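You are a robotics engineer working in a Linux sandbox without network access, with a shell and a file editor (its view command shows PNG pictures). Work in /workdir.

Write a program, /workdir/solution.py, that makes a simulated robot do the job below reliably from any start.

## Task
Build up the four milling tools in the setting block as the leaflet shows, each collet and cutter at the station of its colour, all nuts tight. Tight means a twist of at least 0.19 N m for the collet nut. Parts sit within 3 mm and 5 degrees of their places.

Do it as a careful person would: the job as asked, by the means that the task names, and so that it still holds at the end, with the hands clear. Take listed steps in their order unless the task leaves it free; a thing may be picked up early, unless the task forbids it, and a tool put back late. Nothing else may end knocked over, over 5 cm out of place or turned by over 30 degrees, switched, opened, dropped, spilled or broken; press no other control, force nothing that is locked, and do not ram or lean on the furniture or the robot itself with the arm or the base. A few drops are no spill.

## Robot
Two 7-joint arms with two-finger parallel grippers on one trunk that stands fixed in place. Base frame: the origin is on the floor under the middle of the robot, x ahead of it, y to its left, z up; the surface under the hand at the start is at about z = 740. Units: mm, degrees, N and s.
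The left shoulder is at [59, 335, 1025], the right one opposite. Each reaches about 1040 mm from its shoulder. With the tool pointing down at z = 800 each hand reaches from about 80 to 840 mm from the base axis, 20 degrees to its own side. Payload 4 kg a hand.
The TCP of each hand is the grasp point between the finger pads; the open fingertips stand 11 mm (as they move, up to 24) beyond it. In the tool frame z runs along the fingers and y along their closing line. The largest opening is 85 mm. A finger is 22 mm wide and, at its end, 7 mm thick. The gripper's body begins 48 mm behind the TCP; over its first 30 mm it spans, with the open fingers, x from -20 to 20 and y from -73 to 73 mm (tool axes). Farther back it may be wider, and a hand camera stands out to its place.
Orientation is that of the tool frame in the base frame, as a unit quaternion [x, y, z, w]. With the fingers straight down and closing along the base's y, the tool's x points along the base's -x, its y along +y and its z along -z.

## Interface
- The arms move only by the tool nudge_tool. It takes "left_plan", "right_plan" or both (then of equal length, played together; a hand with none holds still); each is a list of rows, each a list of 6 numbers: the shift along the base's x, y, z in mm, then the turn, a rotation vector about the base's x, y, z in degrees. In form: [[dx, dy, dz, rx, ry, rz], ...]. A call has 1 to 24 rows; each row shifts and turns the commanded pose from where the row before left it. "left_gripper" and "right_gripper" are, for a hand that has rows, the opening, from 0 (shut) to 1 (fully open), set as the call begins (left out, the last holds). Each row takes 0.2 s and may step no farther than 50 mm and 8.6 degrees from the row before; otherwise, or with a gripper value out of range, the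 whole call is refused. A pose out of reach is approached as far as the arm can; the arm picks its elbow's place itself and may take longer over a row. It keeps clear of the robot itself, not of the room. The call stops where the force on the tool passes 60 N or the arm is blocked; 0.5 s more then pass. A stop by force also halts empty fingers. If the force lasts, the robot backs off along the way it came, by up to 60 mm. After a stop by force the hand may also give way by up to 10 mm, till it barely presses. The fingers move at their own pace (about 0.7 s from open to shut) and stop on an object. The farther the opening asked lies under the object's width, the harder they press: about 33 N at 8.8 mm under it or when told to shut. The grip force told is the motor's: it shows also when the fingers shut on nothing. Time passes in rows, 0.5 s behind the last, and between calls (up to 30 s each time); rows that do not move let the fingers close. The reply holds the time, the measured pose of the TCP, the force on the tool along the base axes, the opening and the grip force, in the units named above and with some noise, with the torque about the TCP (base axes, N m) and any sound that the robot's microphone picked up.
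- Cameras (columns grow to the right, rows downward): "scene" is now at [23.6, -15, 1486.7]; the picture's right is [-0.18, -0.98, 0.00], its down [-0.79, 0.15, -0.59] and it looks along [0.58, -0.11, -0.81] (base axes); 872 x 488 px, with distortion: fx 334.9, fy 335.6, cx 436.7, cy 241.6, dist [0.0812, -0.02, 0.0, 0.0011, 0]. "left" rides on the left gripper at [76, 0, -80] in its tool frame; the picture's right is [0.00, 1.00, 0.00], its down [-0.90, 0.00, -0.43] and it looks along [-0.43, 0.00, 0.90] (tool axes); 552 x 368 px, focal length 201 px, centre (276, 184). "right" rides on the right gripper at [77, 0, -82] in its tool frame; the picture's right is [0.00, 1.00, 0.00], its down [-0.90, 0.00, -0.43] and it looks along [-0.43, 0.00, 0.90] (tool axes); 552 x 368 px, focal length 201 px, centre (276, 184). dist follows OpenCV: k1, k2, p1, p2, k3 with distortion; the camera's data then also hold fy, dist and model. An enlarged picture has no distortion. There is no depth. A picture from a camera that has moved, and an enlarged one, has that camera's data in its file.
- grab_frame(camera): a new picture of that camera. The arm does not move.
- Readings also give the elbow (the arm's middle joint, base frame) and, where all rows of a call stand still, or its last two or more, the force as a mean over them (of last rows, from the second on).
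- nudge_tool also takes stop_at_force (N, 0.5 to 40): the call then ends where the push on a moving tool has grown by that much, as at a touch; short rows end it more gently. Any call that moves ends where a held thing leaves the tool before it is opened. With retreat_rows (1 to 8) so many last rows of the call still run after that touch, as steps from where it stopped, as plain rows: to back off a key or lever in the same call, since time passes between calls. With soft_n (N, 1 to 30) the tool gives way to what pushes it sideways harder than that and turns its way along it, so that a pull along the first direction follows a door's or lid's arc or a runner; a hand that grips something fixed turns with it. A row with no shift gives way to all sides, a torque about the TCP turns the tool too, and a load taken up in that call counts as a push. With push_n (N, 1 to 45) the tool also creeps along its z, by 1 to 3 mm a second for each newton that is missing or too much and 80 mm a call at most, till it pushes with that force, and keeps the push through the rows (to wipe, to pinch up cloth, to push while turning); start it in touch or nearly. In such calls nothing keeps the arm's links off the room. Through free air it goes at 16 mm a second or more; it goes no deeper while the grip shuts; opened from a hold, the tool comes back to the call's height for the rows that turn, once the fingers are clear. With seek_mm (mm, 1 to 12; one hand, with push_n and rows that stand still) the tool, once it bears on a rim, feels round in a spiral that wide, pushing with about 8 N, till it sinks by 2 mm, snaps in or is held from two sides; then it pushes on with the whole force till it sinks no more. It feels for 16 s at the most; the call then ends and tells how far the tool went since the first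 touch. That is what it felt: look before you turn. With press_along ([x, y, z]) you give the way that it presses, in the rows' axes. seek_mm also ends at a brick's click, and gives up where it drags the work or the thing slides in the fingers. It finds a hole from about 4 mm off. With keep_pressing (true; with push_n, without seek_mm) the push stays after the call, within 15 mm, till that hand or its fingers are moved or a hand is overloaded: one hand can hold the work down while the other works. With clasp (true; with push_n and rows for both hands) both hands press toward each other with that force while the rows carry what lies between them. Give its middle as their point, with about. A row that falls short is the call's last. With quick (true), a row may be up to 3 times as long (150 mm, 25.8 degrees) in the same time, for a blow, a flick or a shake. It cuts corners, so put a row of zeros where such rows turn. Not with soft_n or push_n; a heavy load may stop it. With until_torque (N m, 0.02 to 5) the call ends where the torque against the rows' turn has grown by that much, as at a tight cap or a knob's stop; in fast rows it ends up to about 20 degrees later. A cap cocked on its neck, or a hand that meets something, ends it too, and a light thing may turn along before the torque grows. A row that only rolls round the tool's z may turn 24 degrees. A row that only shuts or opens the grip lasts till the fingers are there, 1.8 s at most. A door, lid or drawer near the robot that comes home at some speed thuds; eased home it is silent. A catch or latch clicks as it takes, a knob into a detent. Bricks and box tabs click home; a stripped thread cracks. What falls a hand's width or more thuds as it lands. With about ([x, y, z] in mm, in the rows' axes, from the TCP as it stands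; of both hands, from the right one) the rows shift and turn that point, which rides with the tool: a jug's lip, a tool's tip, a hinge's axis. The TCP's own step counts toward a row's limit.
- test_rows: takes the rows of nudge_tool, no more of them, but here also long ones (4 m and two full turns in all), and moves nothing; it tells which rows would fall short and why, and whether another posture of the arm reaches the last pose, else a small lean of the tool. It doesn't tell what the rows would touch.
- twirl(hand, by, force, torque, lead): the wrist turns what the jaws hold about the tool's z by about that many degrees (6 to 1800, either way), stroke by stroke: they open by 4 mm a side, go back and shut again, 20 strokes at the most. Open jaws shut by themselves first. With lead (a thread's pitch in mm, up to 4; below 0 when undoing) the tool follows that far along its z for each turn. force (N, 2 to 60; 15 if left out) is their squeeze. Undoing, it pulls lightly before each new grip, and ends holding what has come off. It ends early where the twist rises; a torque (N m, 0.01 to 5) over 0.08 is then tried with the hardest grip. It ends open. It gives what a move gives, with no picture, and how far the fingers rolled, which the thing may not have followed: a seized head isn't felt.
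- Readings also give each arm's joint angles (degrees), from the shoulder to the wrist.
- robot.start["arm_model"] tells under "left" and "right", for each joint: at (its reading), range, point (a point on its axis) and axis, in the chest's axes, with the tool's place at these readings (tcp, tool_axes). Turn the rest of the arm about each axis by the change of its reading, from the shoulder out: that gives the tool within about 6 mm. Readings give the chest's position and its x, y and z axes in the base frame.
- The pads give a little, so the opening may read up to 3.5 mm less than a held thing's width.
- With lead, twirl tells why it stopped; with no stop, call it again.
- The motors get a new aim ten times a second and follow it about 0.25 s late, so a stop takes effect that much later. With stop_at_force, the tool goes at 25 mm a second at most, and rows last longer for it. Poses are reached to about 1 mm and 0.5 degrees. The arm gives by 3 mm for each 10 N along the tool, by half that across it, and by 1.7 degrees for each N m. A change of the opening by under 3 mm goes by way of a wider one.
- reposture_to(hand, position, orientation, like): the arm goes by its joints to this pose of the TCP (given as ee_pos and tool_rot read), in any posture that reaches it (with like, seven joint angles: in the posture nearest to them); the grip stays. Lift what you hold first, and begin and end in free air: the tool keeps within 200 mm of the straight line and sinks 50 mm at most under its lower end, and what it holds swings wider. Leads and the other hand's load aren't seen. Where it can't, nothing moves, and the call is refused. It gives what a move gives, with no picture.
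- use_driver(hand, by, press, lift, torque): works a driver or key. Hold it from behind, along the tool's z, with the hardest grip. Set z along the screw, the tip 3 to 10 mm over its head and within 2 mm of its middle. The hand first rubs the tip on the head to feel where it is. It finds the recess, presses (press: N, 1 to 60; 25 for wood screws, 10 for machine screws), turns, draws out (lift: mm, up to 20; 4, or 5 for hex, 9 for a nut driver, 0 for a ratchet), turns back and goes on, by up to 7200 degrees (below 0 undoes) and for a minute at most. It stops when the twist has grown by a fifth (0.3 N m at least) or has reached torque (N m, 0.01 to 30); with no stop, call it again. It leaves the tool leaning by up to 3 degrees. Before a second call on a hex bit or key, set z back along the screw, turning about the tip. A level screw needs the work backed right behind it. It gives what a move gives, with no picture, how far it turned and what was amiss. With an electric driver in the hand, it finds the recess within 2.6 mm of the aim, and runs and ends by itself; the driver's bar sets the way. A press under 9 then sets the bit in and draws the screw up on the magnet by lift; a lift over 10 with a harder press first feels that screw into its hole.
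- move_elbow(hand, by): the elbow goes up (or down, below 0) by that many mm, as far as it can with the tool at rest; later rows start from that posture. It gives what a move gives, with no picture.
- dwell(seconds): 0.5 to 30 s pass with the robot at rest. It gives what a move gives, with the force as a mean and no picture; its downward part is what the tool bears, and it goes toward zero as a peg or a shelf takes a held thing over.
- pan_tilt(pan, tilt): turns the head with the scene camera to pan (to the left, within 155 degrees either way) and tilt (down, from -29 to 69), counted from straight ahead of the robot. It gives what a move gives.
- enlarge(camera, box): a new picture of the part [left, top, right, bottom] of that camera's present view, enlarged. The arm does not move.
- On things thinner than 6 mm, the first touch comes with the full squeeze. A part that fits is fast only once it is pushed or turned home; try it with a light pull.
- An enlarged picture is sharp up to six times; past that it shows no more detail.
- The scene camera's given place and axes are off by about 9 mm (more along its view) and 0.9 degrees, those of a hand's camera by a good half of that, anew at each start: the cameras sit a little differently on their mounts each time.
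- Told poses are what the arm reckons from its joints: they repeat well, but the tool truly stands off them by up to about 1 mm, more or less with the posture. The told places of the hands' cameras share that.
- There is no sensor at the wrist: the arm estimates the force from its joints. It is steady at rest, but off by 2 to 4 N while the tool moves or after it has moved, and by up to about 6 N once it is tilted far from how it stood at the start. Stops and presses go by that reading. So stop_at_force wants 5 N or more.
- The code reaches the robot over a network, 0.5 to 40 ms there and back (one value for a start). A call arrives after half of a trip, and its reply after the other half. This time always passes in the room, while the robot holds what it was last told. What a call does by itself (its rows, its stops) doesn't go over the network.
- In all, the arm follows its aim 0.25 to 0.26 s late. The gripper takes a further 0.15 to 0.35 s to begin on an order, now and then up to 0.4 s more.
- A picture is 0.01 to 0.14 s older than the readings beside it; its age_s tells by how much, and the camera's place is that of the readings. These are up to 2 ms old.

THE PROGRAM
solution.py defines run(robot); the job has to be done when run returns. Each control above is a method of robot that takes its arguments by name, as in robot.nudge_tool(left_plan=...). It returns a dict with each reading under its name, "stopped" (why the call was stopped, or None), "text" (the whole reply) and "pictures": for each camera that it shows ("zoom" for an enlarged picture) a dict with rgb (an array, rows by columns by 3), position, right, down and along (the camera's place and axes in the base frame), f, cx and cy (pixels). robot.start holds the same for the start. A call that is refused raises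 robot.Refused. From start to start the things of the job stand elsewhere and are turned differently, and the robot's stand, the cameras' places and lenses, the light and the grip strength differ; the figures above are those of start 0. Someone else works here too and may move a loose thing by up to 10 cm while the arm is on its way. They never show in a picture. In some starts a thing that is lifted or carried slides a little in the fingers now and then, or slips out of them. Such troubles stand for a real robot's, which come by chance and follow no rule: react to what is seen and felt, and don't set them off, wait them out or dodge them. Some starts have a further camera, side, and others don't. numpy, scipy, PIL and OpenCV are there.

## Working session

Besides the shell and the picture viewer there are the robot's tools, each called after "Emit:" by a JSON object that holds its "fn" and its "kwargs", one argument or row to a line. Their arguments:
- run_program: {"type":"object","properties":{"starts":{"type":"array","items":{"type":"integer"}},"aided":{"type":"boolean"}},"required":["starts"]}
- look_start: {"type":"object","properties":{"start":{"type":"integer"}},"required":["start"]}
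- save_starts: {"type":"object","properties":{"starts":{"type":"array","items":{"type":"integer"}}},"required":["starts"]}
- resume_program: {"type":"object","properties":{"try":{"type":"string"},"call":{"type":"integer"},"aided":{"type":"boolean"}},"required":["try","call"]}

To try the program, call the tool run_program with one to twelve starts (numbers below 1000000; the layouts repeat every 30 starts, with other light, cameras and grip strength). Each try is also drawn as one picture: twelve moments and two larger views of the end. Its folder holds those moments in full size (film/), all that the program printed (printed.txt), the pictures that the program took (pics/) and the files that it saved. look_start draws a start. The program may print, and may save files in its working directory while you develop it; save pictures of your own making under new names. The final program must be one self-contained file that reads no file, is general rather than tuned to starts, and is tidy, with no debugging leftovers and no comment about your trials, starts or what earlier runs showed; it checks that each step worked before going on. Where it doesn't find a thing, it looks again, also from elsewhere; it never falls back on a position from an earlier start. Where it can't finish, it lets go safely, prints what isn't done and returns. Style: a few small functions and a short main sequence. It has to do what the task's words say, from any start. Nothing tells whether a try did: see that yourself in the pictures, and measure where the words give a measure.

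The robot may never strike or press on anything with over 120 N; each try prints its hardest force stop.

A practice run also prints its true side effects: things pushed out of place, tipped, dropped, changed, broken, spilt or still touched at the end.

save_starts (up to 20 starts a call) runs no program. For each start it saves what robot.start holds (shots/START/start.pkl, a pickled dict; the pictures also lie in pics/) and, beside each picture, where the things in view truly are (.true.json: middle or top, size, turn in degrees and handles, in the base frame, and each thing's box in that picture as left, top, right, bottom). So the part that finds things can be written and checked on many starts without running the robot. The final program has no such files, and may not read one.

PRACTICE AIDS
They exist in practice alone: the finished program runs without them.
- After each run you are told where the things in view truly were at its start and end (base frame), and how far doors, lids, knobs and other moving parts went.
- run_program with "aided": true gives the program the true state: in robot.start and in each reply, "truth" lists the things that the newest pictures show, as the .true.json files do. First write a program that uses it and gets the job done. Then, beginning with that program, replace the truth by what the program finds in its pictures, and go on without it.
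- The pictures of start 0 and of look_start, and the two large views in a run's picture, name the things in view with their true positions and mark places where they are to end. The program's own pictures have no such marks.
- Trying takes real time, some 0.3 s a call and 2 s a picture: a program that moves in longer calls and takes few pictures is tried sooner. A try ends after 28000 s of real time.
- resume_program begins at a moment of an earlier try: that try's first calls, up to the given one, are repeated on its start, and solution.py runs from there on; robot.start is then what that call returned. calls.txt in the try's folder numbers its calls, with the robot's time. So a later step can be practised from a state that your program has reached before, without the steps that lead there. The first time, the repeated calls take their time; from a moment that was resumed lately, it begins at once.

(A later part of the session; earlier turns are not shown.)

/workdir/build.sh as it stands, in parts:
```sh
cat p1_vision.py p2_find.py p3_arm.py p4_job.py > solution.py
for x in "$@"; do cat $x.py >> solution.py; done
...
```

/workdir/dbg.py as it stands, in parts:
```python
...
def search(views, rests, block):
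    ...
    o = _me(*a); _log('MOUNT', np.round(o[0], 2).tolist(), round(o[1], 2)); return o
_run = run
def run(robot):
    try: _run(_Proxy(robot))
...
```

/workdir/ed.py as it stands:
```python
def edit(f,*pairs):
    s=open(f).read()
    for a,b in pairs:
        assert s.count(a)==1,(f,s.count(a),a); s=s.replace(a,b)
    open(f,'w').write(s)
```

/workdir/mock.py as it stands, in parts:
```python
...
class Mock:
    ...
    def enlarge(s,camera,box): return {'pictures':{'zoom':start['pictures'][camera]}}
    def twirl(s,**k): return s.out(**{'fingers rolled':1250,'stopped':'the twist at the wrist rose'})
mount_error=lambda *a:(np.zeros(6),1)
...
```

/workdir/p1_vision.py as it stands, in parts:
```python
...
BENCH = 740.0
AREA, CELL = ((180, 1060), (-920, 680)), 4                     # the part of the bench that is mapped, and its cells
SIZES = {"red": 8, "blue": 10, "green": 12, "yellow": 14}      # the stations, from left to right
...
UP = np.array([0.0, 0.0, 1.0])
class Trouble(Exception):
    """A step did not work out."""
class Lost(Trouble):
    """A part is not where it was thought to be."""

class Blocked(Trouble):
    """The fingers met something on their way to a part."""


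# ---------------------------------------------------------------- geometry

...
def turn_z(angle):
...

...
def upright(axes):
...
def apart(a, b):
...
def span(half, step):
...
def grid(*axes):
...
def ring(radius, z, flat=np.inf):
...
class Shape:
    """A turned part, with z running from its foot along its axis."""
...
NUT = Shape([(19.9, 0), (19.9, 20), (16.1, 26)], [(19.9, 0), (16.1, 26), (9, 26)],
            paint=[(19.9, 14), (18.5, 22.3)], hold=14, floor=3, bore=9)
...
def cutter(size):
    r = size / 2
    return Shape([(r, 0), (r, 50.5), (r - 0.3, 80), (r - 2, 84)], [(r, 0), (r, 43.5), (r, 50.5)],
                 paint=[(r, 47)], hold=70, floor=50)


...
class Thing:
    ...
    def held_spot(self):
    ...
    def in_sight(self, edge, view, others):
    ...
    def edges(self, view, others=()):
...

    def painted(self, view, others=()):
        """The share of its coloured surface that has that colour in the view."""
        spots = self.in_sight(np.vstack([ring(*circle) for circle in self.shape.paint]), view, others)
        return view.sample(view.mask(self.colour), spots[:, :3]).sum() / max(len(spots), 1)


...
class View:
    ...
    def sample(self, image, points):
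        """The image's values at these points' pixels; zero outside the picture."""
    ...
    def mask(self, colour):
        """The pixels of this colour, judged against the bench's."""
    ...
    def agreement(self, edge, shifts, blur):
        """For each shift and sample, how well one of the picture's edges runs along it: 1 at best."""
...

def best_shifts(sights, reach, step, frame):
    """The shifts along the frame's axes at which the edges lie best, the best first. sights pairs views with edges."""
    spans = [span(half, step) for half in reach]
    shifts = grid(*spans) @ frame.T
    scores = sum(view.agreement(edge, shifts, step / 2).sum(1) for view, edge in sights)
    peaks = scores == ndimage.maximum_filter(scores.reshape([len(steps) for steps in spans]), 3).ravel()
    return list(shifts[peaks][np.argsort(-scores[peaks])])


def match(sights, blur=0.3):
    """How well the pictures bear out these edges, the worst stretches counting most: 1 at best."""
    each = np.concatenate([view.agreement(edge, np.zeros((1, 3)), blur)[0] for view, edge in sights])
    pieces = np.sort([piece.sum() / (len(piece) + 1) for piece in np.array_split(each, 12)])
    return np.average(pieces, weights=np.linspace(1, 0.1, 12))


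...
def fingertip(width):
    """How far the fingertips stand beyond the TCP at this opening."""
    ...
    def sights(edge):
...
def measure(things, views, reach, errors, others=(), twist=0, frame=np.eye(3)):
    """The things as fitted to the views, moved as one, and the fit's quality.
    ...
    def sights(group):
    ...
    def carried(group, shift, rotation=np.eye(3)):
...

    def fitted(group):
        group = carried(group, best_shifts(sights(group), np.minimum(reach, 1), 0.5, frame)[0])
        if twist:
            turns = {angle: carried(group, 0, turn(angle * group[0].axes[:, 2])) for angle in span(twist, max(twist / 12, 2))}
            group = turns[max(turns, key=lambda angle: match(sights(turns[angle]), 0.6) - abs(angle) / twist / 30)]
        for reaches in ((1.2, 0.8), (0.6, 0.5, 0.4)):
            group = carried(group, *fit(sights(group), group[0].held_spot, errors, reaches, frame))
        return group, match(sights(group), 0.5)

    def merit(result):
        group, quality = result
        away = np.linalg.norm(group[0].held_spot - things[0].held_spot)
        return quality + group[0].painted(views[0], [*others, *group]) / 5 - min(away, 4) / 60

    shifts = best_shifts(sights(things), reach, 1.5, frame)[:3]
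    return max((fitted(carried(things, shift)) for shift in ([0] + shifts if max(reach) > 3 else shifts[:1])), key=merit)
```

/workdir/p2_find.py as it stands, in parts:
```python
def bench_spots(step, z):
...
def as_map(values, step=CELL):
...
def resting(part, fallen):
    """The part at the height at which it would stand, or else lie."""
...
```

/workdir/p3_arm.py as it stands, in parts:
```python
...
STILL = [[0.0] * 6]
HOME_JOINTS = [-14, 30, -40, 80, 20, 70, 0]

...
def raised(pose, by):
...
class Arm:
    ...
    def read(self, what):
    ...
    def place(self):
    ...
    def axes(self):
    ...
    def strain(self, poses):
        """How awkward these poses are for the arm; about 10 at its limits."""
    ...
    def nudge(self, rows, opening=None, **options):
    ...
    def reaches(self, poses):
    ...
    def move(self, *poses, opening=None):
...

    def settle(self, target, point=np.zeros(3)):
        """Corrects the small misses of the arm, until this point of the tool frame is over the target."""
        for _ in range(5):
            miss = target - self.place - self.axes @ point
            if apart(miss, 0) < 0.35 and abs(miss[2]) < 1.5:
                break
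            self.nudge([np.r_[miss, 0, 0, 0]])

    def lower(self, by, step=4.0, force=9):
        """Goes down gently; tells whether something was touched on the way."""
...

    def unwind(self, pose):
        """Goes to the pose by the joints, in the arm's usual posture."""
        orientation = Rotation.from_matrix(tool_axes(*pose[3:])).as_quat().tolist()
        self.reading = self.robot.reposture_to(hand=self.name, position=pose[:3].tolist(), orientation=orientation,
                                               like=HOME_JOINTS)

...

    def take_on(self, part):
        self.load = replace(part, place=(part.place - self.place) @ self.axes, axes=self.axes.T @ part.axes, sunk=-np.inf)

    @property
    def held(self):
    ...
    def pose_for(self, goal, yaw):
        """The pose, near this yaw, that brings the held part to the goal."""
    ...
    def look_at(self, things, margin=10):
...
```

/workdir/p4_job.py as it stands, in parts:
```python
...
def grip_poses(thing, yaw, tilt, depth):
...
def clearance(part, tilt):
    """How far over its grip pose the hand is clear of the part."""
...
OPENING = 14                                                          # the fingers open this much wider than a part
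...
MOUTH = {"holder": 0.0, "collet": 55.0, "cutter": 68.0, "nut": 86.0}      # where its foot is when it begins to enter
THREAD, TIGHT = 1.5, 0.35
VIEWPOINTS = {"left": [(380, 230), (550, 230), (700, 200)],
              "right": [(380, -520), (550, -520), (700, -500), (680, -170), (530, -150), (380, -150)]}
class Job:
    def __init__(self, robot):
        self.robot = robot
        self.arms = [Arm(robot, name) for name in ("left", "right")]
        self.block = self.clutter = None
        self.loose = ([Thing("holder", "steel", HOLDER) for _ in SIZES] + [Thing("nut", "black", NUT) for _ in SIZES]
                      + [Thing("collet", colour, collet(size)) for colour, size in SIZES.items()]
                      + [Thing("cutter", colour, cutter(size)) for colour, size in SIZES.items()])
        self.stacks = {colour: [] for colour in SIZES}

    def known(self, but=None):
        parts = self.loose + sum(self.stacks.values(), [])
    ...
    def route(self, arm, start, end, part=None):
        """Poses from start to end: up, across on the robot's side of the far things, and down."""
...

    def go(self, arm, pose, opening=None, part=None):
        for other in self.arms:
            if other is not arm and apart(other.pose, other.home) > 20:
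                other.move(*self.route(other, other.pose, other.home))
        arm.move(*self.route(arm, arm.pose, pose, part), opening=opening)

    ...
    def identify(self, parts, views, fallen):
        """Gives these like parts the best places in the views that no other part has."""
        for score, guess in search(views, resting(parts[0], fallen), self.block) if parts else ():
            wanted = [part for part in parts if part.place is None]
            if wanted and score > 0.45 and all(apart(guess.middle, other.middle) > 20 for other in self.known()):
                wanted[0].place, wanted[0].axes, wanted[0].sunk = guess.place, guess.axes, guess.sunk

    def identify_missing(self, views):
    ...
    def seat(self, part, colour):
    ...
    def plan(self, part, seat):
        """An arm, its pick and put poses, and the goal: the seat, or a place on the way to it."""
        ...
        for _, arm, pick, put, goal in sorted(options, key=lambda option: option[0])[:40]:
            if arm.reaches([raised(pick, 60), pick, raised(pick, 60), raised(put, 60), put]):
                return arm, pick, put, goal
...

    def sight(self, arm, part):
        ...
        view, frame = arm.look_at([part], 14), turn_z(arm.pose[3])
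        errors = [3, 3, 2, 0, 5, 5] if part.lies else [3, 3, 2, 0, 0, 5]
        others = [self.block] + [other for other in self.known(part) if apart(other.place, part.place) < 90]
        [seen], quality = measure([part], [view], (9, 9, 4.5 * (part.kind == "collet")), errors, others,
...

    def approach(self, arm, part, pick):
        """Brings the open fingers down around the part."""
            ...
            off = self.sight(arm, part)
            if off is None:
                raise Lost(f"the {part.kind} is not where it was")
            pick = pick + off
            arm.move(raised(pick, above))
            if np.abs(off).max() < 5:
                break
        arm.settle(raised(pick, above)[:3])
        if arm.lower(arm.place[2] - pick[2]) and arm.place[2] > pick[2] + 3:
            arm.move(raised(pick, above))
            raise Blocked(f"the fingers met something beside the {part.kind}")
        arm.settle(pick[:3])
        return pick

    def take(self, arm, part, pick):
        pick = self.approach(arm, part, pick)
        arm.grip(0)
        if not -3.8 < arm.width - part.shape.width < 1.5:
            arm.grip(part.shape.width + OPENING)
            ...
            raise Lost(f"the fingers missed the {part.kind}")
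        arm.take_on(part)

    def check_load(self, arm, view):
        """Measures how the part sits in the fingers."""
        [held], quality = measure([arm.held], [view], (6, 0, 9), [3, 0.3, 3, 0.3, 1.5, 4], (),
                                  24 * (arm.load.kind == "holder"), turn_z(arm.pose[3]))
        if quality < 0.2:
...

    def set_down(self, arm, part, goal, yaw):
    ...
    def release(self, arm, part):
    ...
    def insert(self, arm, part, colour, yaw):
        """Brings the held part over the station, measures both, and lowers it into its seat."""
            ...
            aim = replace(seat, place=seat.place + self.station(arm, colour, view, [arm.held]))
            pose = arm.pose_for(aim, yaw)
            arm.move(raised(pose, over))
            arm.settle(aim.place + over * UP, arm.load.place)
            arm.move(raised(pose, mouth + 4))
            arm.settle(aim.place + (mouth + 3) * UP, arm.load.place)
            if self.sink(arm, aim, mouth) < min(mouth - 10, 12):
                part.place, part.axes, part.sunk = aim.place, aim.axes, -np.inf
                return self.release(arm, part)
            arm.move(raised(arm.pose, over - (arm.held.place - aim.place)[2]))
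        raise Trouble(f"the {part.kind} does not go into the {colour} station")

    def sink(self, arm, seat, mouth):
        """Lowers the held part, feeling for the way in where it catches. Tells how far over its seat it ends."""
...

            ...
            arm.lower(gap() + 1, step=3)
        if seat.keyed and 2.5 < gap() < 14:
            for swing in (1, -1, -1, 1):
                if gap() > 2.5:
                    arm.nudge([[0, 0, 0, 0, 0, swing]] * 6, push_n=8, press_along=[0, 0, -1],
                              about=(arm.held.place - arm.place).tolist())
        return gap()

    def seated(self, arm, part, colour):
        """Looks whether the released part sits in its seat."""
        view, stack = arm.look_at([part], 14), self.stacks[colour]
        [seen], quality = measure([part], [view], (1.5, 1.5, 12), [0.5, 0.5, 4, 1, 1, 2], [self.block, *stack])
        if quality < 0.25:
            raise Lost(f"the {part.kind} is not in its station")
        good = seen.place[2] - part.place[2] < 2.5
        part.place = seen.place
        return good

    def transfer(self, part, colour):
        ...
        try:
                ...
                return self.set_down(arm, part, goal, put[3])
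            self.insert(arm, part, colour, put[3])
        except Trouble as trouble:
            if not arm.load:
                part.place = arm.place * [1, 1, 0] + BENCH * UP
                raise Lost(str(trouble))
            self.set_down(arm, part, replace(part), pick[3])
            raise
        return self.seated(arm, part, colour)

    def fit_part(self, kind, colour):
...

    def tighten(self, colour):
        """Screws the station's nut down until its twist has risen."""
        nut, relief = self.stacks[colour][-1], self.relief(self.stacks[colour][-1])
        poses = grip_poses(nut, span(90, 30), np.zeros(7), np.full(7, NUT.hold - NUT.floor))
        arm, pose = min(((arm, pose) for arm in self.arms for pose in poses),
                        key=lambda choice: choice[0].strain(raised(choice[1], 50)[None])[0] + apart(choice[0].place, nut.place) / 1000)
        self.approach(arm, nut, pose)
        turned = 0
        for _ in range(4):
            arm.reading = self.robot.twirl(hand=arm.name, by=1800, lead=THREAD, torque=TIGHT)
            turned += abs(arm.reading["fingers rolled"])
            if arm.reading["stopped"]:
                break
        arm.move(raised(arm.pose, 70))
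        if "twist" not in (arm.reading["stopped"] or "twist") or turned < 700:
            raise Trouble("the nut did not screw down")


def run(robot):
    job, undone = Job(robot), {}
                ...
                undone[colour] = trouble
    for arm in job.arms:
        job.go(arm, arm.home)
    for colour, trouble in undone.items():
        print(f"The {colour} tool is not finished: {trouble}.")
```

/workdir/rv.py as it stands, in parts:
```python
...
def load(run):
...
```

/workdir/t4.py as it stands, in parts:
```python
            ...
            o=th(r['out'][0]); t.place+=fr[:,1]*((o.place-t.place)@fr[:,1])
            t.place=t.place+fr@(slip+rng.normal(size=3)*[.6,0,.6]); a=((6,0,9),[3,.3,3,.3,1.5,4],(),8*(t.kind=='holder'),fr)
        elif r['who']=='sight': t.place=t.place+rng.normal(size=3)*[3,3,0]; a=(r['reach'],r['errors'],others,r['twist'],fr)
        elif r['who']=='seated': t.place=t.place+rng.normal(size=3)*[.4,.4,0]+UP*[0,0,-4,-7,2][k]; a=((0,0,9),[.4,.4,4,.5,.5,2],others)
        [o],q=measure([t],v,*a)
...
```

```bash
cd /workdir; cat > e1.py <<'EOF'
from ed import edit
edit('p1_vision.py',
('''    return Shape([(r, 0), (r, 50.5), (r - 0.3, 80), (r - 2, 84)], [(r, 0), (r, 43.5), (r, 50.5)],
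                 paint=[(r, 47)], hold=70, floor=50)''',
'''    return Shape([(r, 0), (r, 79), (r - 2, 84)], [(r, 0), (r, 43.5), (r, 50.5)],
                 paint=[(r, 47), (r, 45), (r, 49)], hold=70, floor=50)'''),
('''class Blocked(Trouble):
    """The fingers met something on their way to a part."""


''',''),
('''[*others, *group]) / 5 - min(away, 4) / 60

    shifts = best_shifts(sights(things), reach, 1.5, frame)[:3]''','''[*others, *group]) / 4 - min(away, 4) / 60

    shifts = best_shifts(sights(things), reach, 1.5, frame)[:4]'''),
)
edit('p3_arm.py',
('''    def settle(self, target, point=np.zeros(3)):
        """Corrects the small misses of the arm, until this point of the tool frame is over the target."""
        for _ in range(5):
            miss = target - self.place - self.axes @ point
            if apart(miss, 0) < 0.35 and abs(miss[2]) < 1.5:
                break
            self.nudge([np.r_[miss, 0, 0, 0]])
''','''    def settle(self, target, within, point=np.zeros(3)):
        """Corrects the small misses of the arm, until this point of the tool frame is over the target."""
        for _ in range(4):
            miss = target - self.place - self.axes @ point
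            if apart(miss, 0) < within and abs(miss[2]) < 1.5:
                break
            self.nudge([np.r_[0.7 * miss, 0, 0, 0]])
'''),
('''    def take_on(self, part):
        self.load = replace(part, place=(part.place - self.place) @ self.axes, axes=self.axes.T @ part.axes, sunk=-np.inf)
''','''    def take_on(self, part, centred=False):
        self.load = replace(part, place=(part.place - self.place) @ self.axes, axes=self.axes.T @ part.axes, sunk=-np.inf)
        if centred:
            self.load.place[1] -= self.load.held_spot[1]
'''),
)
edit('p4_job.py',
('''    def go(self, arm, pose, opening=None, part=None):
        for other in self.arms:
            if other is not arm and apart(other.pose, other.home) > 20:
                other.move(*self.route(other, other.pose, other.home))
        arm.move(''','''    def make_room(self, arm):
        """Parks every arm but this one."""
        for other in self.arms:
            if other is not arm and apart(other.pose, other.home) > 20:
                other.move(*self.route(other, other.pose, other.home))

    def go(self, arm, pose, opening=None, part=None):
        self.make_room(arm)
        arm.move('''),
('''        self.stacks = {colour: [] for colour in SIZES}
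''','''        self.stacks = {colour: [] for colour in SIZES}
        self.refuted = []       # parts as they were thought to be where a close look did not show them
'''),
('''        for score, guess in search(views, resting(parts[0], fallen), self.block) if parts else ():
            wanted = [part for part in parts if part.place is None]
            if wanted and score > 0.45 and all(apart(guess.middle, other.middle) > 20 for other in self.known()):
''','''        for score, guess in search(views, resting(parts[0], fallen), self.block) if parts else ():
            wanted = [part for part in parts if part.place is None]
            score -= 0.25 * sum(other.kind == guess.kind and apart(other.middle, guess.middle) < 10 for other in self.refuted)
            if wanted and score > SURE[guess.kind] and all(apart(guess.middle, other.middle) > 20 for other in self.known()):
'''),
('''THREAD, TIGHT''','''SURE = {"holder": 0.5, "collet": 0.5, "cutter": 0.45, "nut": 0.62}       # the score from which a find counts
THREAD, TIGHT'''),
('''            if arm.reaches([raised(pick, 60)''','''            self.make_room(arm)
            if arm.reaches([raised(pick, 60)'''),
('''        errors = [3, 3, 2, 0, 5, 5] if part.lies else [3, 3, 2, 0, 0, 5]
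''','''        errors = [3, 3, 0.7, 0, 5 * part.lies, 5]
'''),
('''            if off is None:
                raise Lost(f"the {part.kind} is not where it was")
            pick = pick + off
            arm.move(raised(pick, above))
            if np.abs(off).max() < 5:
                break
        arm.settle(raised(pick, above)[:3])
        if arm.lower(arm.place[2] - pick[2]) and arm.place[2] > pick[2] + 3:
            arm.move(raised(pick, above))
            raise Blocked(f"the fingers met something beside the {part.kind}")
        arm.settle(pick[:3])
        return pick
''','''            if off is None:
                self.refuted.append(replace(part))
                raise Lost(f"the {part.kind} is not where it was")
            pick = pick + off
            arm.move(raised(pick, above))
            if np.abs(off).max() < 5:
                break
        if arm.lower(arm.place[2] - pick[2]) and arm.place[2] > pick[2] + 3:
            for side in (1, -1):
                tip = arm.place + arm.axes @ [0, side * (arm.width / 2 + 4), fingertip(arm.width)]
                near = as_map(apart(bench_spots(CELL, 0), tip) < 5)
                self.clutter[near] = np.maximum(self.clutter[near], tip[2])
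            arm.move(raised(pick, above))
            raise Trouble(f"the fingers met something beside the {part.kind}")
        arm.settle(pick[:3], 0.9)
        return pick
'''),
('''        arm.take_on(part)

''','''        arm.take_on(part, centred=True)

'''),
('''                                  24 * (arm.load.kind == "holder"), turn_z(arm.pose[3]))''','''                                  8 * (arm.load.kind == "holder"), turn_z(arm.pose[3]))'''),
('''            pose = arm.pose_for(aim, yaw)
            arm.move(raised(pose, over))
            arm.settle(aim.place + over * UP, arm.load.place)
            arm.move(raised(pose, mouth + 4))
            arm.settle(aim.place + (mouth + 3) * UP, arm.load.place)
            if self.sink(arm, aim, mouth) < min(mouth - 10, 12):
                part.place, part.axes, part.sunk = aim.place, aim.axes, -np.inf
                return self.release(arm, part)
''','''            pose = arm.pose_for(aim, yaw)
            for height in (over - 6, mouth + 3)[part.kind != "nut":]:
                arm.move(raised(pose, height))
                arm.settle(aim.place + height * UP, 0.5, arm.load.place)
            gap = self.sink(arm, aim, mouth)
            if gap < min(mouth - 10, 12):
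                part.place, part.axes, part.sunk = aim.place, aim.axes, -np.inf
                self.release(arm, part)
                return gap
'''),
('''        if seat.keyed and 2.5 < gap() < 14:
            for swing in (1, -1, -1, 1):
                if gap() > 2.5:
                    arm.nudge([[0, 0, 0, 0, 0, swing]] * 6, push_n=8, press_along=[0, 0, -1],
                              about=(arm.held.place - arm.place).tolist())
        return gap()
''','''        start = gap()
        for swing in [4, -4, -4, 4, 4, 4, 4, -4, -4, -4, -4, -4, -4] if seat.keyed and 3 < start < 14 else ():
            arm.nudge([[0, 0, 0, 0, 0, swing / 5]] * 5, push_n=8, press_along=[0, 0, -1],
                      about=(arm.held.place - arm.place).tolist())
            if gap() < start - 4:
                break
        return gap()
'''),
('''    def seated(self, arm, part, colour):
        """Looks whether the released part sits in its seat."""
        view, stack = arm.look_at([part], 14), self.stacks[colour]
        [seen], quality = measure([part], [view], (1.5, 1.5, 12), [0.5, 0.5, 4, 1, 1, 2], [self.block, *stack])
        if quality < 0.25:
            raise Lost(f"the {part.kind} is not in its station")
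        good = seen.place[2] - part.place[2] < 2.5
        part.place = seen.place
        return good
''','''    def seated(self, arm, part, colour, gap):
        """Looks whether the released part sits in its seat. A cutter's height is felt better than it is seen."""
        view, others = arm.look_at([part], 14), [self.block, *self.stacks[colour]]
        [seen], quality = measure([part], [view], (0.5, 0.5, 12), [0.4, 0.4, 4, 0.5, 0.5, 2], others, 20 * (part.kind == "holder"))
        if quality < 0.25:
            raise Lost(f"the {part.kind} is not in its station")
        gap = min(seen.place[2] - part.place[2], gap if part.kind == "cutter" else np.inf)
        part.place, part.axes = seen.place, upright(seen.axes)
        return gap < 2.5
'''),
('''            self.insert(arm, part, colour, put[3])
        except Trouble as trouble:
            if not arm.load:
                part.place = arm.place * [1, 1, 0] + BENCH * UP
                raise Lost(str(trouble))
            self.set_down(arm, part, replace(part), pick[3])
            raise
        return self.seated(arm, part, colour)
''','''            gap = self.insert(arm, part, colour, put[3])
        except Trouble as trouble:
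            if arm.load:
                self.set_down(arm, part, replace(part), pick[3])
                raise
            if apart(arm.place, put) > 20:
                part.place = arm.place * [1, 1, 0] + BENCH * UP
                raise Lost(str(trouble))
            part.place, part.axes, part.sunk, gap = seat.place, seat.axes, -np.inf, np.inf
            arm.move(raised(arm.pose, 10), opening=part.shape.width + OPENING)
        return self.seated(arm, part, colour, gap)
'''),
)
s=open('p4_job.py').read()
old=s[s.index('    def tighten('):s.index('def run(')]
s=s.replace(old,'''    def tighten(self, colour):
        """Screws the station's nut down until its twist has risen, and looks whether it has gone down."""
        nut, relief = self.stacks[colour][-1], self.relief(self.stacks[colour][-1])
        tight = nut.place[2] - TRAVEL
        for _ in range(3):
            poses = grip_poses(nut, span(90, 30), np.zeros(7), np.full(7, NUT.hold - NUT.floor))
            arm, pose = min(((arm, pose) for arm in self.arms for pose in poses),
                            key=lambda way: way[0].strain(raised(way[1], 50)[None])[0] + apart(way[0].place, nut.place) / 1000)
            pose = self.approach(arm, nut, pose)
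            reason = arm.screw()
            arm.move(raised(arm.pose, clearance(nut, 0) + 25))
            [seen], quality = measure([nut], [arm.look_at([nut], 14)], (1.5, 1.5, 7.5), [1, 1, 4, 0, 0, 0], self.stacks[colour][:-1])
            nut.place = seen.place
            if "torque" in reason and quality > 0.25 and nut.place[2] < tight + 2:
                return
        raise Trouble("the nut did not screw down")


''')
s=s.replace('THREAD, TIGHT = 1.5, 0.35\n','TRAVEL = 5.0                                                          # a nut goes down this far on its thread\n')
s=s.replace("    for arm in job.arms:\n        job.go(arm, arm.home)\n","    job.make_room(None)\n")
open('p4_job.py','w').write(s)
edit('p3_arm.py',('''    def unwind(''','''    def screw(self):
        """Turns what is between the fingers clockwise until it is tight. Tells why it stopped."""
        for _ in range(4):
            self.reading = self.robot.twirl(hand=self.name, by=1800, lead=THREAD, torque=TIGHT)
            if self.reading["stopped"]:
                break
        return self.reading["stopped"] or ""

    def unwind('''),
('''HOME_JOINTS =''','''THREAD, TIGHT = 1.5, 0.35       # the nuts' pitch, and the twist (N m) that they are given
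HOME_JOINTS ='''))
edit('dbg.py',("_run = run\n","""if 'NOTIGHT' in globals(): Job.tighten = lambda s, c: None
_run = run
"""))
edit('mock.py',("'the twist at the wrist rose'","'the twist at the wrist rose to the torque'"))
EOF
python3 e1.py; cat build.sh; python3 mock.py 0 | tail; python3 t4.py 009 cutter sight,check_load
```

```text
cat p1_vision.py p2_find.py p3_arm.py p4_job.py > solution.py
for x in "$@"; do cat $x.py >> solution.py; done
python3 -c "import ast,sys; ast.parse(open('solution.py').read())" && wc -l solution.py
The red tool is not finished: the nut did not screw down.
The blue tool is not finished: the nut did not screw down.
The green tool is not finished: the nut did not screw down.
The yellow tool is not finished: the nut did not screw down.
213 calls 1377 rows
36 sight red 0.1 -0.3 q0.54 | 0.1 -0.2 q0.54 | 0.1 -0.3 q0.54 | 0.1 -0.2 q0.53 | 0.1 -0.3 q0.54 0.0s
37 check red 1.2 -2.7 q0.50 | 1.4 -3.0 q0.50 | 1.4 -3.7 q0.46 | 0.4 -7.8 q0.51 | 0.6 -1.1 q0.47 0.0s
40 sight red 0.2 +0.2 q0.42 | 0.2 +0.2 q0.42 | 0.2 -0.2 q0.42 | 0.2 +0.1 q0.42 | 0.2 +0.2 q0.42 0.1s
41 check red 1.5 -1.2 q0.56 | 0.8 +0.5 q0.56 | 2.1 -2.4 q0.55 | 0.8 +0.5 q0.56 | 1.4 -0.9 q0.55 0.0s
44 sight blue 0.3 +0.1 q0.56 | 0.3 +0.3 q0.56 | 1.0 +5.1 q0.47 | 0.3 +0.1 q0.55 | 1.0 +4.8 q0.47 0.0s
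45 check blue 1.3 -1.7 q0.69 | 0.6 -0.2 q0.67 | 1.8 -2.9 q0.69 | 1.5 -2.4 q0.69 | 0.9 -0.9 q0.67 0.0s
48 sight blue 0.7 +0.6 q0.48 | 0.7 +0.5 q0.48 | 0.7 +0.4 q0.48 | 0.7 +0.5 q0.47 | 0.7 +0.6 q0.47 0.1s
49 check blue 0.4 +0.1 q0.65 | 0.4 +0.1 q0.65 | 0.5 -0.2 q0.67 | 0.5 -0.2 q0.67 | 1.1 -1.5 q0.64 0.0s
52 sight green 0.1 +0.9 q0.51 | 0.1 +1.0 q0.52 | 0.8 +5.9 q0.42 | 0.1 +1.0 q0.52 | 0.8 +5.8 q0.43 0.0s
53 check green 0.9 -0.8 q0.56 | 0.9 -0.9 q0.56 | 1.0 -1.0 q0.56 | 1.0 -1.2 q0.55 | 1.0 -1.1 q0.57 0.0s
56 sight yellow 0.8 +1.1 q0.66 | 0.8 +1.1 q0.67 | 0.8 +1.2 q0.66 | 0.8 +1.2 q0.66 | 0.8 +1.2 q0.66 0.0s
57 check yellow 0.2 +0.4 q0.66 | 0.1 +0.7 q0.66 | 0.3 +0.3 q0.66 | 0.2 +0.6 q0.65 | 0.3 +0.2 q0.65 0.0s
60 sight yellow 0.5 +1.8 q0.44 | 0.6 +1.9 q0.45 | 0.5 +1.7 q0.44 | 0.6 +2.0 q0.47 | 0.5 +1.7 q0.45 0.1s
61 check yellow 0.7 +0.3 q0.61 | 0.6 +0.5 q0.62 | 0.7 +0.3 q0.61 | 0.7 +0.4 q0.61 | 0.7 +0.4 q0.62 0.0s
```

```bash
cd /workdir; cat > e1.py <<'EOF'
from ed import edit
s=open('p1_vision.py').read()
old=s[s.index('def best_shifts('):s.index('def match(')]
s=s.replace(old,'''def best_shifts(sights, reach, step, frame, bonus=lambda shifts: 0):
    """The shifts along the frame's axes at which the edges lie best, the best first. sights pairs views with edges."""
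    spans = [span(half, step) for half in reach]
    shifts = grid(*spans) @ frame.T
    each = np.hstack([view.agreement(edge, shifts, step / 2) for view, edge in sights])
    scores = each.sum(1) / (each.shape[1] + 1) + bonus(shifts)
    peaks = scores == ndimage.maximum_filter(scores.reshape([len(steps) for steps in spans]), 3).ravel()
    return list(shifts[peaks][np.argsort(-scores[peaks])])


''')
open('p1_vision.py','w').write(s)
edit('p1_vision.py',
('''    def painted(self, view, others=()):
        """The share of its coloured surface that has that colour in the view."""
        spots = self.in_sight(np.vstack([ring(*circle) for circle in self.shape.paint]), view, others)
        return view.sample(view.mask(self.colour), spots[:, :3]).sum() / max(len(spots), 1)
''','''    def painted(self, view, others=(), shifts=np.zeros(3)):
        """The share of its coloured surface that has that colour in the view, were it shifted so."""
        spots = self.in_sight(np.vstack([ring(*circle) for circle in self.shape.paint]), view, others)
        return view.sample(view.mask(self.colour), spots[:, :3] + shifts[..., None, :]).sum(-1) / max(len(spots), 1)
'''),
('''    def fitted(group):
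        group = carried(group, best_shifts(sights(group), np.minimum(reach, 1), 0.5, frame)[0])
''','''    def paint(group, shifts=np.zeros(3)):
        return group[0].painted(views[0], [*others, *group], shifts) / 4

    def likely(group, reach, step):
        return best_shifts(sights(group), reach, step, frame, lambda shifts: paint(group, shifts))

    def fitted(group):
        group = carried(group, likely(group, np.minimum(reach, 1), 0.5)[0])
'''),
('''        return quality + group[0].painted(views[0], [*others, *group]) / 4 - min(away, 4) / 60

    shifts = best_shifts(sights(things), reach, 1.5, frame)[:4]''','''        return quality + paint(group) - min(away, 4) / 60

    shifts = likely(things, reach, 1.5)[:4]'''))
edit('p4_job.py',('errors = [3, 3, 0.7, 0, 5 * part.lies, 5]','errors = [3, 3, 0.3, 0, 5 * part.lies, 5]'),
('[3, 0.3, 3, 0.3, 1.5, 4]','[2, 0.3, 0.5, 0.3, 1.5, 4]'))
edit('t4.py',('[3,.3,3,.3,1.5,4]','[2,.3,.5,.3,1.5,4]'),("a=(r['reach'],r['errors'],","a=(r['reach'],[3,3,.3,0,0,5],"),("a=((0,0,9),[.4,.4,4,.5,.5,2],others)","a=((0.5,0.5,12),[.4,.4,4,.5,.5,2],others,20*(t.kind=='holder'))"))
EOF
python3 e1.py; python3 t4.py 009 cutter sight,check_load,seated;  python3 t4.py 009 holder,collet,nut check_load,seated
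```

```text
36 sight red 0.1 -0.0 q0.54 | 0.1 -0.0 q0.54 | 0.1 -0.0 q0.54 | 0.1 -0.0 q0.54 | 0.1 -0.0 q0.54 0.1s
37 check red 3.0 -6.5 q0.53 | 3.1 -6.8 q0.55 | 5.9 -12.8 q0.55 | 3.0 -6.5 q0.51 | 3.4 -7.3 q0.51 0.0s
39 seate red 0.3 +1.0 q0.45 | 0.4 +1.6 q0.44 | 0.3 +0.1 q0.45 | 0.3 +1.1 q0.45 | 0.3 +1.1 q0.45 0.0s
40 sight red 0.2 +0.0 q0.42 | 0.2 +0.0 q0.42 | 0.2 +0.0 q0.42 | 0.2 +0.0 q0.42 | 0.2 +0.0 q0.42 0.1s
41 check red 0.9 +0.3 q0.56 | 0.5 +1.1 q0.53 | 0.6 +0.8 q0.57 | 2.5 -3.3 q0.56 | 1.8 -1.8 q0.57 0.0s
43 seate red 0.4 +0.8 q0.46 | 0.4 -0.3 q0.43 | 0.3 -0.0 q0.46 | 0.3 -0.0 q0.44 | 0.9 +2.2 q0.44 0.0s
44 sight blue 0.3 +0.0 q0.56 | 0.3 +0.0 q0.55 | 0.3 +0.0 q0.55 | 0.3 +0.0 q0.56 | 0.3 +0.0 q0.55 0.0s
45 check blue 0.9 -0.8 q0.67 | 0.8 -0.6 q0.67 | 4.7 -9.4 q0.69 | 3.2 -6.0 q0.67 | 1.5 -2.3 q0.67 0.0s
47 seate blue 0.4 +3.3 q0.49 | 0.6 +2.1 q0.45 | 0.5 +3.4 q0.48 | 0.6 +4.3 q0.46 | 0.4 +1.0 q0.34 0.0s
48 sight blue 0.9 +0.0 q0.49 | 0.9 +0.0 q0.49 | 0.9 +0.0 q0.48 | 0.9 +0.0 q0.49 | 0.9 +0.0 q0.49 0.1s
49 check blue 0.6 -0.5 q0.65 | 0.5 -0.3 q0.65 | 1.6 -2.8 q0.65 | 1.1 -1.5 q0.66 | 0.5 -0.2 q0.65 0.0s
51 seate blue 0.9 -0.8 q0.50 | 0.1 +1.6 q0.49 | 0.8 -0.6 q0.50 | 0.1 +2.2 q0.48 | 0.9 -0.7 q0.48 0.0s
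52 sight green 0.3 +0.1 q0.54 | 0.3 +0.1 q0.54 | 0.3 +0.1 q0.54 | 0.3 +0.1 q0.54 | 0.3 +0.1 q0.54 0.0s
53 check green 3.7 -7.9 q0.61 | 3.5 -7.3 q0.60 | 5.5 -11.8 q0.59 | 3.7 -7.6 q0.60 | 2.6 -5.1 q0.57 0.0s
55 seate green 0.7 +0.0 q0.37 | 0.6 +0.3 q0.35 | 0.6 -3.5 q0.43 | 0.6 -7.3 q0.44 | 0.6 +1.3 q0.32 0.0s
56 sight yellow 1.0 +0.1 q0.66 | 1.0 +0.1 q0.67 | 1.0 +0.1 q0.67 | 1.0 +0.1 q0.66 | 1.0 +0.1 q0.66 0.0s
57 check yellow 0.1 +0.7 q0.65 | 0.8 -0.9 q0.64 | 0.5 -0.1 q0.66 | 2.5 -4.9 q0.63 | 1.0 -1.5 q0.66 0.0s
59 seate yellow 0.6 +2.3 q0.53 | 0.3 +0.7 q0.54 | 0.7 -4.1 q0.56 | 0.4 -5.1 q0.55 | 0.4 +1.8 q0.53 0.0s
60 sight yellow 0.4 +0.1 q0.45 | 0.4 +0.1 q0.44 | 0.4 +0.1 q0.44 | 0.4 +0.2 q0.44 | 0.4 +0.2 q0.44 0.1s
61 check yellow 1.2 -0.5 q0.60 | 0.7 +0.3 q0.61 | 3.6 -4.7 q0.66 | 3.0 -3.9 q0.65 | 2.9 -3.7 q0.66 0.0s
63 seate yellow 0.5 +1.4 q0.56 | 0.5 +1.6 q0.55 | 0.6 +1.9 q0.55 | 0.5 +0.1 q0.57 | 0.5 +1.6 q0.56 0.0s
1 check steel 0.2 +0.7 -2.3 q0.67 | 0.2 +0.8 -3.5 q0.67 | 0.1 +0.3 -3.4 q0.68 | 0.1 +0.4 -6.6 q0.66 | 0.2 +0.5 -0.3 q0.63 0.1s
3 seate steel 0.6 -0.1 +0.2 q0.85 | 0.5 +0.4 +0.2 q0.85 | 0.5 +0.7 +0.4 q0.83 | 0.6 -0.1 +0.2 q0.85 | 0.6 -0.2 -4.9 q0.82 0.2s
5 check steel 0.6 +2.7 -0.3 q0.50 | 0.7 +2.8 -2.1 q0.51 | 0.6 +2.6 +3.6 q0.50 | 0.8 +2.9 -2.1 q0.52 | 0.8 +2.8 -2.0 q0.51 0.1s
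7 seate steel 0.2 +0.4 +0.1 q0.72 | 0.2 +0.4 +0.1 q0.72 | 0.2 +0.4 +0.1 q0.72 | 0.2 +0.4 +0.2 q0.72 | 0.2 +0.5 -4.0 q0.72 0.1s
9 check steel 0.4 +0.4 -2.0 q0.78 | 0.5 +2.0 -5.8 q0.79 | 1.7 -3.4 +0.1 q0.69 | 0.4 +0.6 -3.2 q0.76 | 0.4 +0.5 +2.6 q0.76 0.1s
11 seate steel 0.4 +0.3 -0.3 q0.81 | 0.5 +0.1 -5.3 q0.82 | 0.5 +0.1 -5.3 q0.83 | 0.4 +3.0 -1.6 q0.82 | 0.4 +0.2 +0.1 q0.83 0.2s
13 check steel 1.0 +0.6 -0.1 q0.67 | 1.0 +0.6 -0.1 q0.67 | 1.0 +0.6 -0.1 q0.68 | 1.0 +0.6 -0.1 q0.68 | 1.0 +0.6 -0.1 q0.68 0.1s
15 seate steel 0.5 +0.4 -0.1 q0.67 | 0.5 +0.4 -0.1 q0.67 | 0.5 +0.4 -0.3 q0.67 | 0.5 +0.4 -0.1 q0.67 | 0.5 +0.4 -0.1 q0.68 0.2s
17 check steel 0.6 +0.3 -0.6 q0.66 | 0.7 +0.3 +0.8 q0.66 | 1.1 -1.2 +2.6 q0.59 | 0.7 +0.3 -0.0 q0.65 | 0.7 +0.3 -8.7 q0.66 0.1s
19 seate steel 1.0 +0.1 +0.4 q0.77 | 1.0 +0.1 +0.4 q0.77 | 1.0 +0.1 +0.4 q0.77 | 1.0 +0.1 +1.9 q0.77 | 1.0 +0.1 +3.2 q0.79 0.1s
21 check red 0.3 +0.1 q0.66 | 1.5 -2.6 q0.69 | 1.5 -2.6 q0.69 | 1.0 -1.3 q0.70 | 0.9 -1.2 q0.70 0.1s
23 seate red 0.8 +0.4 q0.78 | 0.7 +0.6 q0.78 | 0.8 +0.4 q0.78 | 0.7 +0.6 q0.78 | 0.8 +0.5 q0.78 0.0s
25 check blue 1.8 -1.0 q0.65 | 1.1 +0.4 q0.67 | 1.3 +0.1 q0.66 | 1.2 +0.3 q0.66 | 1.8 -0.9 q0.67 0.1s
27 seate blue 0.7 -0.1 q0.78 | 0.7 -0.0 q0.76 | 0.7 +0.0 q0.77 | 0.8 -0.3 q0.81 | 0.8 -0.2 q0.78 0.0s
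29 check green 0.4 +0.3 q0.57 | 0.5 +0.2 q0.58 | 0.4 +0.4 q0.58 | 0.4 +0.3 q0.58 | 0.6 -0.0 q0.58 0.1s
31 seate green 0.5 +0.4 q0.77 | 0.4 +0.3 q0.76 | 0.5 +0.2 q0.75 | 0.5 +0.4 q0.76 | 0.5 +0.4 q0.76 0.0s
33 check yellow 0.8 +0.5 q0.67 | 0.7 +0.6 q0.69 | 0.8 +0.5 q0.67 | 0.7 +0.6 q0.68 | 0.8 +0.4 q0.67 0.1s
35 seate yellow 0.2 +0.3 q0.85 | 0.1 +0.2 q0.85 | 0.2 +0.1 q0.85 | 0.2 +0.3 q0.85 | 0.4 +0.5 q0.85 0.0s
65 check black 0.9 +0.1 q0.62 | 0.9 +0.1 q0.60 | 0.9 +0.1 q0.61 | 0.9 +0.1 q0.61 | 0.9 +0.1 q0.61 0.0s
67 seate black 0.1 +0.4 q0.74 | 0.1 +0.4 q0.73 | 0.1 +0.4 q0.73 | 0.1 +0.4 q0.74 | 0.1 +0.4 q0.72 0.0s
70 check black 0.5 +0.3 q0.54 | 0.4 +0.2 q0.52 | 0.4 +0.2 q0.52 | 0.4 -0.2 q0.51 | 0.4 +0.3 q0.52 0.0s
72 seate black 0.7 +1.0 q0.71 | 0.7 +1.1 q0.68 | 0.8 +0.9 q0.69 | 0.7 +1.0 q0.71 | 0.5 +2.0 q0.68 0.0s
75 check black 1.1 +0.5 q0.58 | 1.1 +0.5 q0.56 | 1.2 +0.3 q0.56 | 1.1 +0.4 q0.57 | 1.0 +0.5 q0.56 0.1s
77 seate black 0.5 +0.4 q0.79 | 0.5 +0.4 q0.79 | 0.5 +0.4 q0.79 | 0.5 +0.4 q0.79 | 0.6 +0.3 q0.78 0.0s
80 check black 0.1 +0.5 q0.67 | 0.1 +0.5 q0.65 | 0.1 +0.5 q0.68 | 0.1 +0.4 q0.68 | 0.1 +0.4 q0.66 0.0s
82 seate black 0.6 +0.8 q0.77 | 0.6 +0.8 q0.79 | 0.6 +0.8 q0.77 | 0.6 +0.9 q0.74 | 0.6 +0.9 q0.78 0.0s
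```

```bash
cd /workdir; cat > e1.py <<'EOF'
from ed import edit
edit('p4_job.py',('''measure([arm.held], [view], (6, 0, 9), [2, 0.3, 0.5, 0.3, 1.5, 4], (),''','''measure([arm.held], [view], (0 if arm.load.kind == "cutter" else 6, 0, 9), [1, 0.3, 1, 0.3, 1.5, 4], (),'''))
edit('t4.py',('((6,0,9),[2,.3,.5,.3,1.5,4]','((6*(t.kind!="cutter"),0,9),[1,.3,1,.3,1.5,4]'))
edit('dbg.py',("if 'NOTIGHT' in globals(): Job.tighten = lambda s, c: None\n",""))
EOF
python3 e1.py; python3 t4.py 009 cutter check_load
cat > notight.py <<'EOF'
_tg = Job.tighten
Job.tighten = lambda s, c: _tg(s, c) if c == 'yellow' else None
EOF
python3 mock.py 2 | tail -1; bash build.sh dbg notight
```

```text
37 check red 0.4 -0.8 q0.49 | 0.3 +0.0 q0.46 | 1.0 -2.0 q0.47 | 2.4 +5.0 q0.45 | 2.8 -6.1 q0.51 0.0s
41 check red 0.7 +3.2 q0.52 | 0.8 +0.5 q0.56 | 0.5 +1.4 q0.50 | 3.2 +1.3 q0.45 | 3.0 -4.3 q0.54 0.0s
45 check blue 0.4 +1.0 q0.66 | 0.5 +0.3 q0.67 | 0.5 +1.4 q0.65 | 2.1 +5.6 q0.61 | 1.3 -1.8 q0.68 0.0s
49 check blue 0.5 -0.3 q0.65 | 0.3 +0.5 q0.66 | 1.4 -2.3 q0.64 | 1.7 +4.7 q0.61 | 1.9 -3.5 q0.66 0.0s
53 check green 0.7 +0.1 q0.53 | 0.6 +0.8 q0.49 | 0.8 +1.6 q0.49 | 2.0 +4.8 q0.46 | 2.3 -4.5 q0.57 0.0s
57 check yellow 0.1 +0.9 q0.66 | 0.4 +0.1 q0.66 | 0.3 +1.6 q0.63 | 1.7 +5.1 q0.61 | 1.7 -2.9 q0.62 0.0s
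61 check yellow 0.3 +1.5 q0.60 | 0.6 +0.6 q0.61 | 0.6 +0.6 q0.61 | 2.2 +5.4 q0.54 | 1.3 -0.7 q0.62 0.0s
234 calls 1634 rows
1236 solution.py
```

Emit:
{"fn": "run_program", "kwargs": {
  "starts": [1,2,3,4,5,6,7,8],
  "aided": true
}}

```text
start 1: the simulator could not run this start; take another

start 2: the simulator could not run this start; take another

start 3: the simulator could not run this start; take another

start 4: the simulator could not run this start; take another

start 5: the simulator could not run this start; take another

start 6: the simulator could not run this start; take another

start 7: the simulator could not run this start; take another

start 8: the simulator could not run this start; take another
```

```bash
cd /workdir; ls -la runs | tail -12; for d in runs/01*; do echo $d; ls -la $d; done | head -40; df -h /workdir /tmp | cat; free -m
```

```text
drwxr-xr-x  4 agent agent 4096 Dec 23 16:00 006_start7
drwxr-xr-x  4 agent agent 4096 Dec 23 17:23 007_start0
drwxr-xr-x  4 agent agent 4096 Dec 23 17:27 008_start0
drwxr-xr-x  4 agent agent 4096 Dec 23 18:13 009_start0
drwxr-xr-x  4 agent agent 4096 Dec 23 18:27 010_start1
drwxr-xr-x  4 agent agent 4096 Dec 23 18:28 010_start2
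drwxr-xr-x  4 agent agent 4096 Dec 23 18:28 010_start3
drwxr-xr-x  4 agent agent 4096 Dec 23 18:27 010_start4
drwxr-xr-x  4 agent agent 4096 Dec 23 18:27 010_start5
drwxr-xr-x  4 agent agent 4096 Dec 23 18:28 010_start6
drwxr-xr-x  4 agent agent 4096 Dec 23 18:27 010_start7
drwxr-xr-x  4 agent agent 4096 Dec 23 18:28 010_start8
runs/010_start1
total 80
drwxr-xr-x  4 agent agent  4096 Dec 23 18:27 .
drwxr-xr-x 23 agent agent  4096 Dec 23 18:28 ..
drwxr-xr-x  2 agent agent  4096 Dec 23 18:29 .link
-rw-r--r--  1 agent agent  2498 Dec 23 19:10 log.txt
drwxr-xr-x  2 agent agent  4096 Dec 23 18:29 pics
-rw-r--r--  1 agent agent     0 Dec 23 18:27 printed.txt
-rw-r--r--  1 agent agent 60486 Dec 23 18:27 solution.py
runs/010_start2
total 80
drwxr-xr-x  4 agent agent  4096 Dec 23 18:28 .
drwxr-xr-x 23 agent agent  4096 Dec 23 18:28 ..
drwxr-xr-x  2 agent agent  4096 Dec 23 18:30 .link
-rw-r--r--  1 agent agent  2063 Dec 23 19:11 log.txt
drwxr-xr-x  2 agent agent  4096 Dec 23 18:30 pics
-rw-r--r--  1 agent agent     0 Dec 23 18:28 printed.txt
-rw-r--r--  1 agent agent 60486 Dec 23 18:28 solution.py
runs/010_start3
total 80
drwxr-xr-x  4 agent agent  4096 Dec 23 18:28 .
drwxr-xr-x 23 agent agent  4096 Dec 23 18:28 ..
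drwxr-xr-x  2 agent agent  4096 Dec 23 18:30 .link
-rw-r--r--  1 agent agent  2351 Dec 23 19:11 log.txt
drwxr-xr-x  2 agent agent  4096 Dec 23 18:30 pics
-rw-r--r--  1 agent agent     0 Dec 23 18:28 printed.txt
-rw-r--r--  1 agent agent 60486 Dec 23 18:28 solution.py
runs/010_start4
total 80
drwxr-xr-x  4 agent agent  4096 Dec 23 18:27 .
drwxr-xr-x 23 agent agent  4096 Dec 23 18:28 ..
drwxr-xr-x  2 agent agent  4096 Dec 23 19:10 .link
-rw-r--r--  1 agent agent  2821 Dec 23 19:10 log.txt
drwxr-xr-x  2 agent agent  4096 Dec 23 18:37 pics
-rw-r--r--  1 agent agent     0 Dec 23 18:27 printed.txt
-rw-r--r--  1 agent agent 60486 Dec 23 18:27 solution.py
runs/010_start5
total 80
drwxr-xr-x  4 agent agent  4096 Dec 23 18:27 .
drwxr-xr-x 23 agent agent  4096 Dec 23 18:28 ..
Filesystem      Size  Used Avail Use% Mounted on
/dev/vda        252G  2.1G   80G   3% /
/dev/vda        252G  2.1G   80G   3% /
               total        used        free      shared  buff/cache   available
Mem:            3984         323        3721          13         127        3661
Swap:              0           0           0
```

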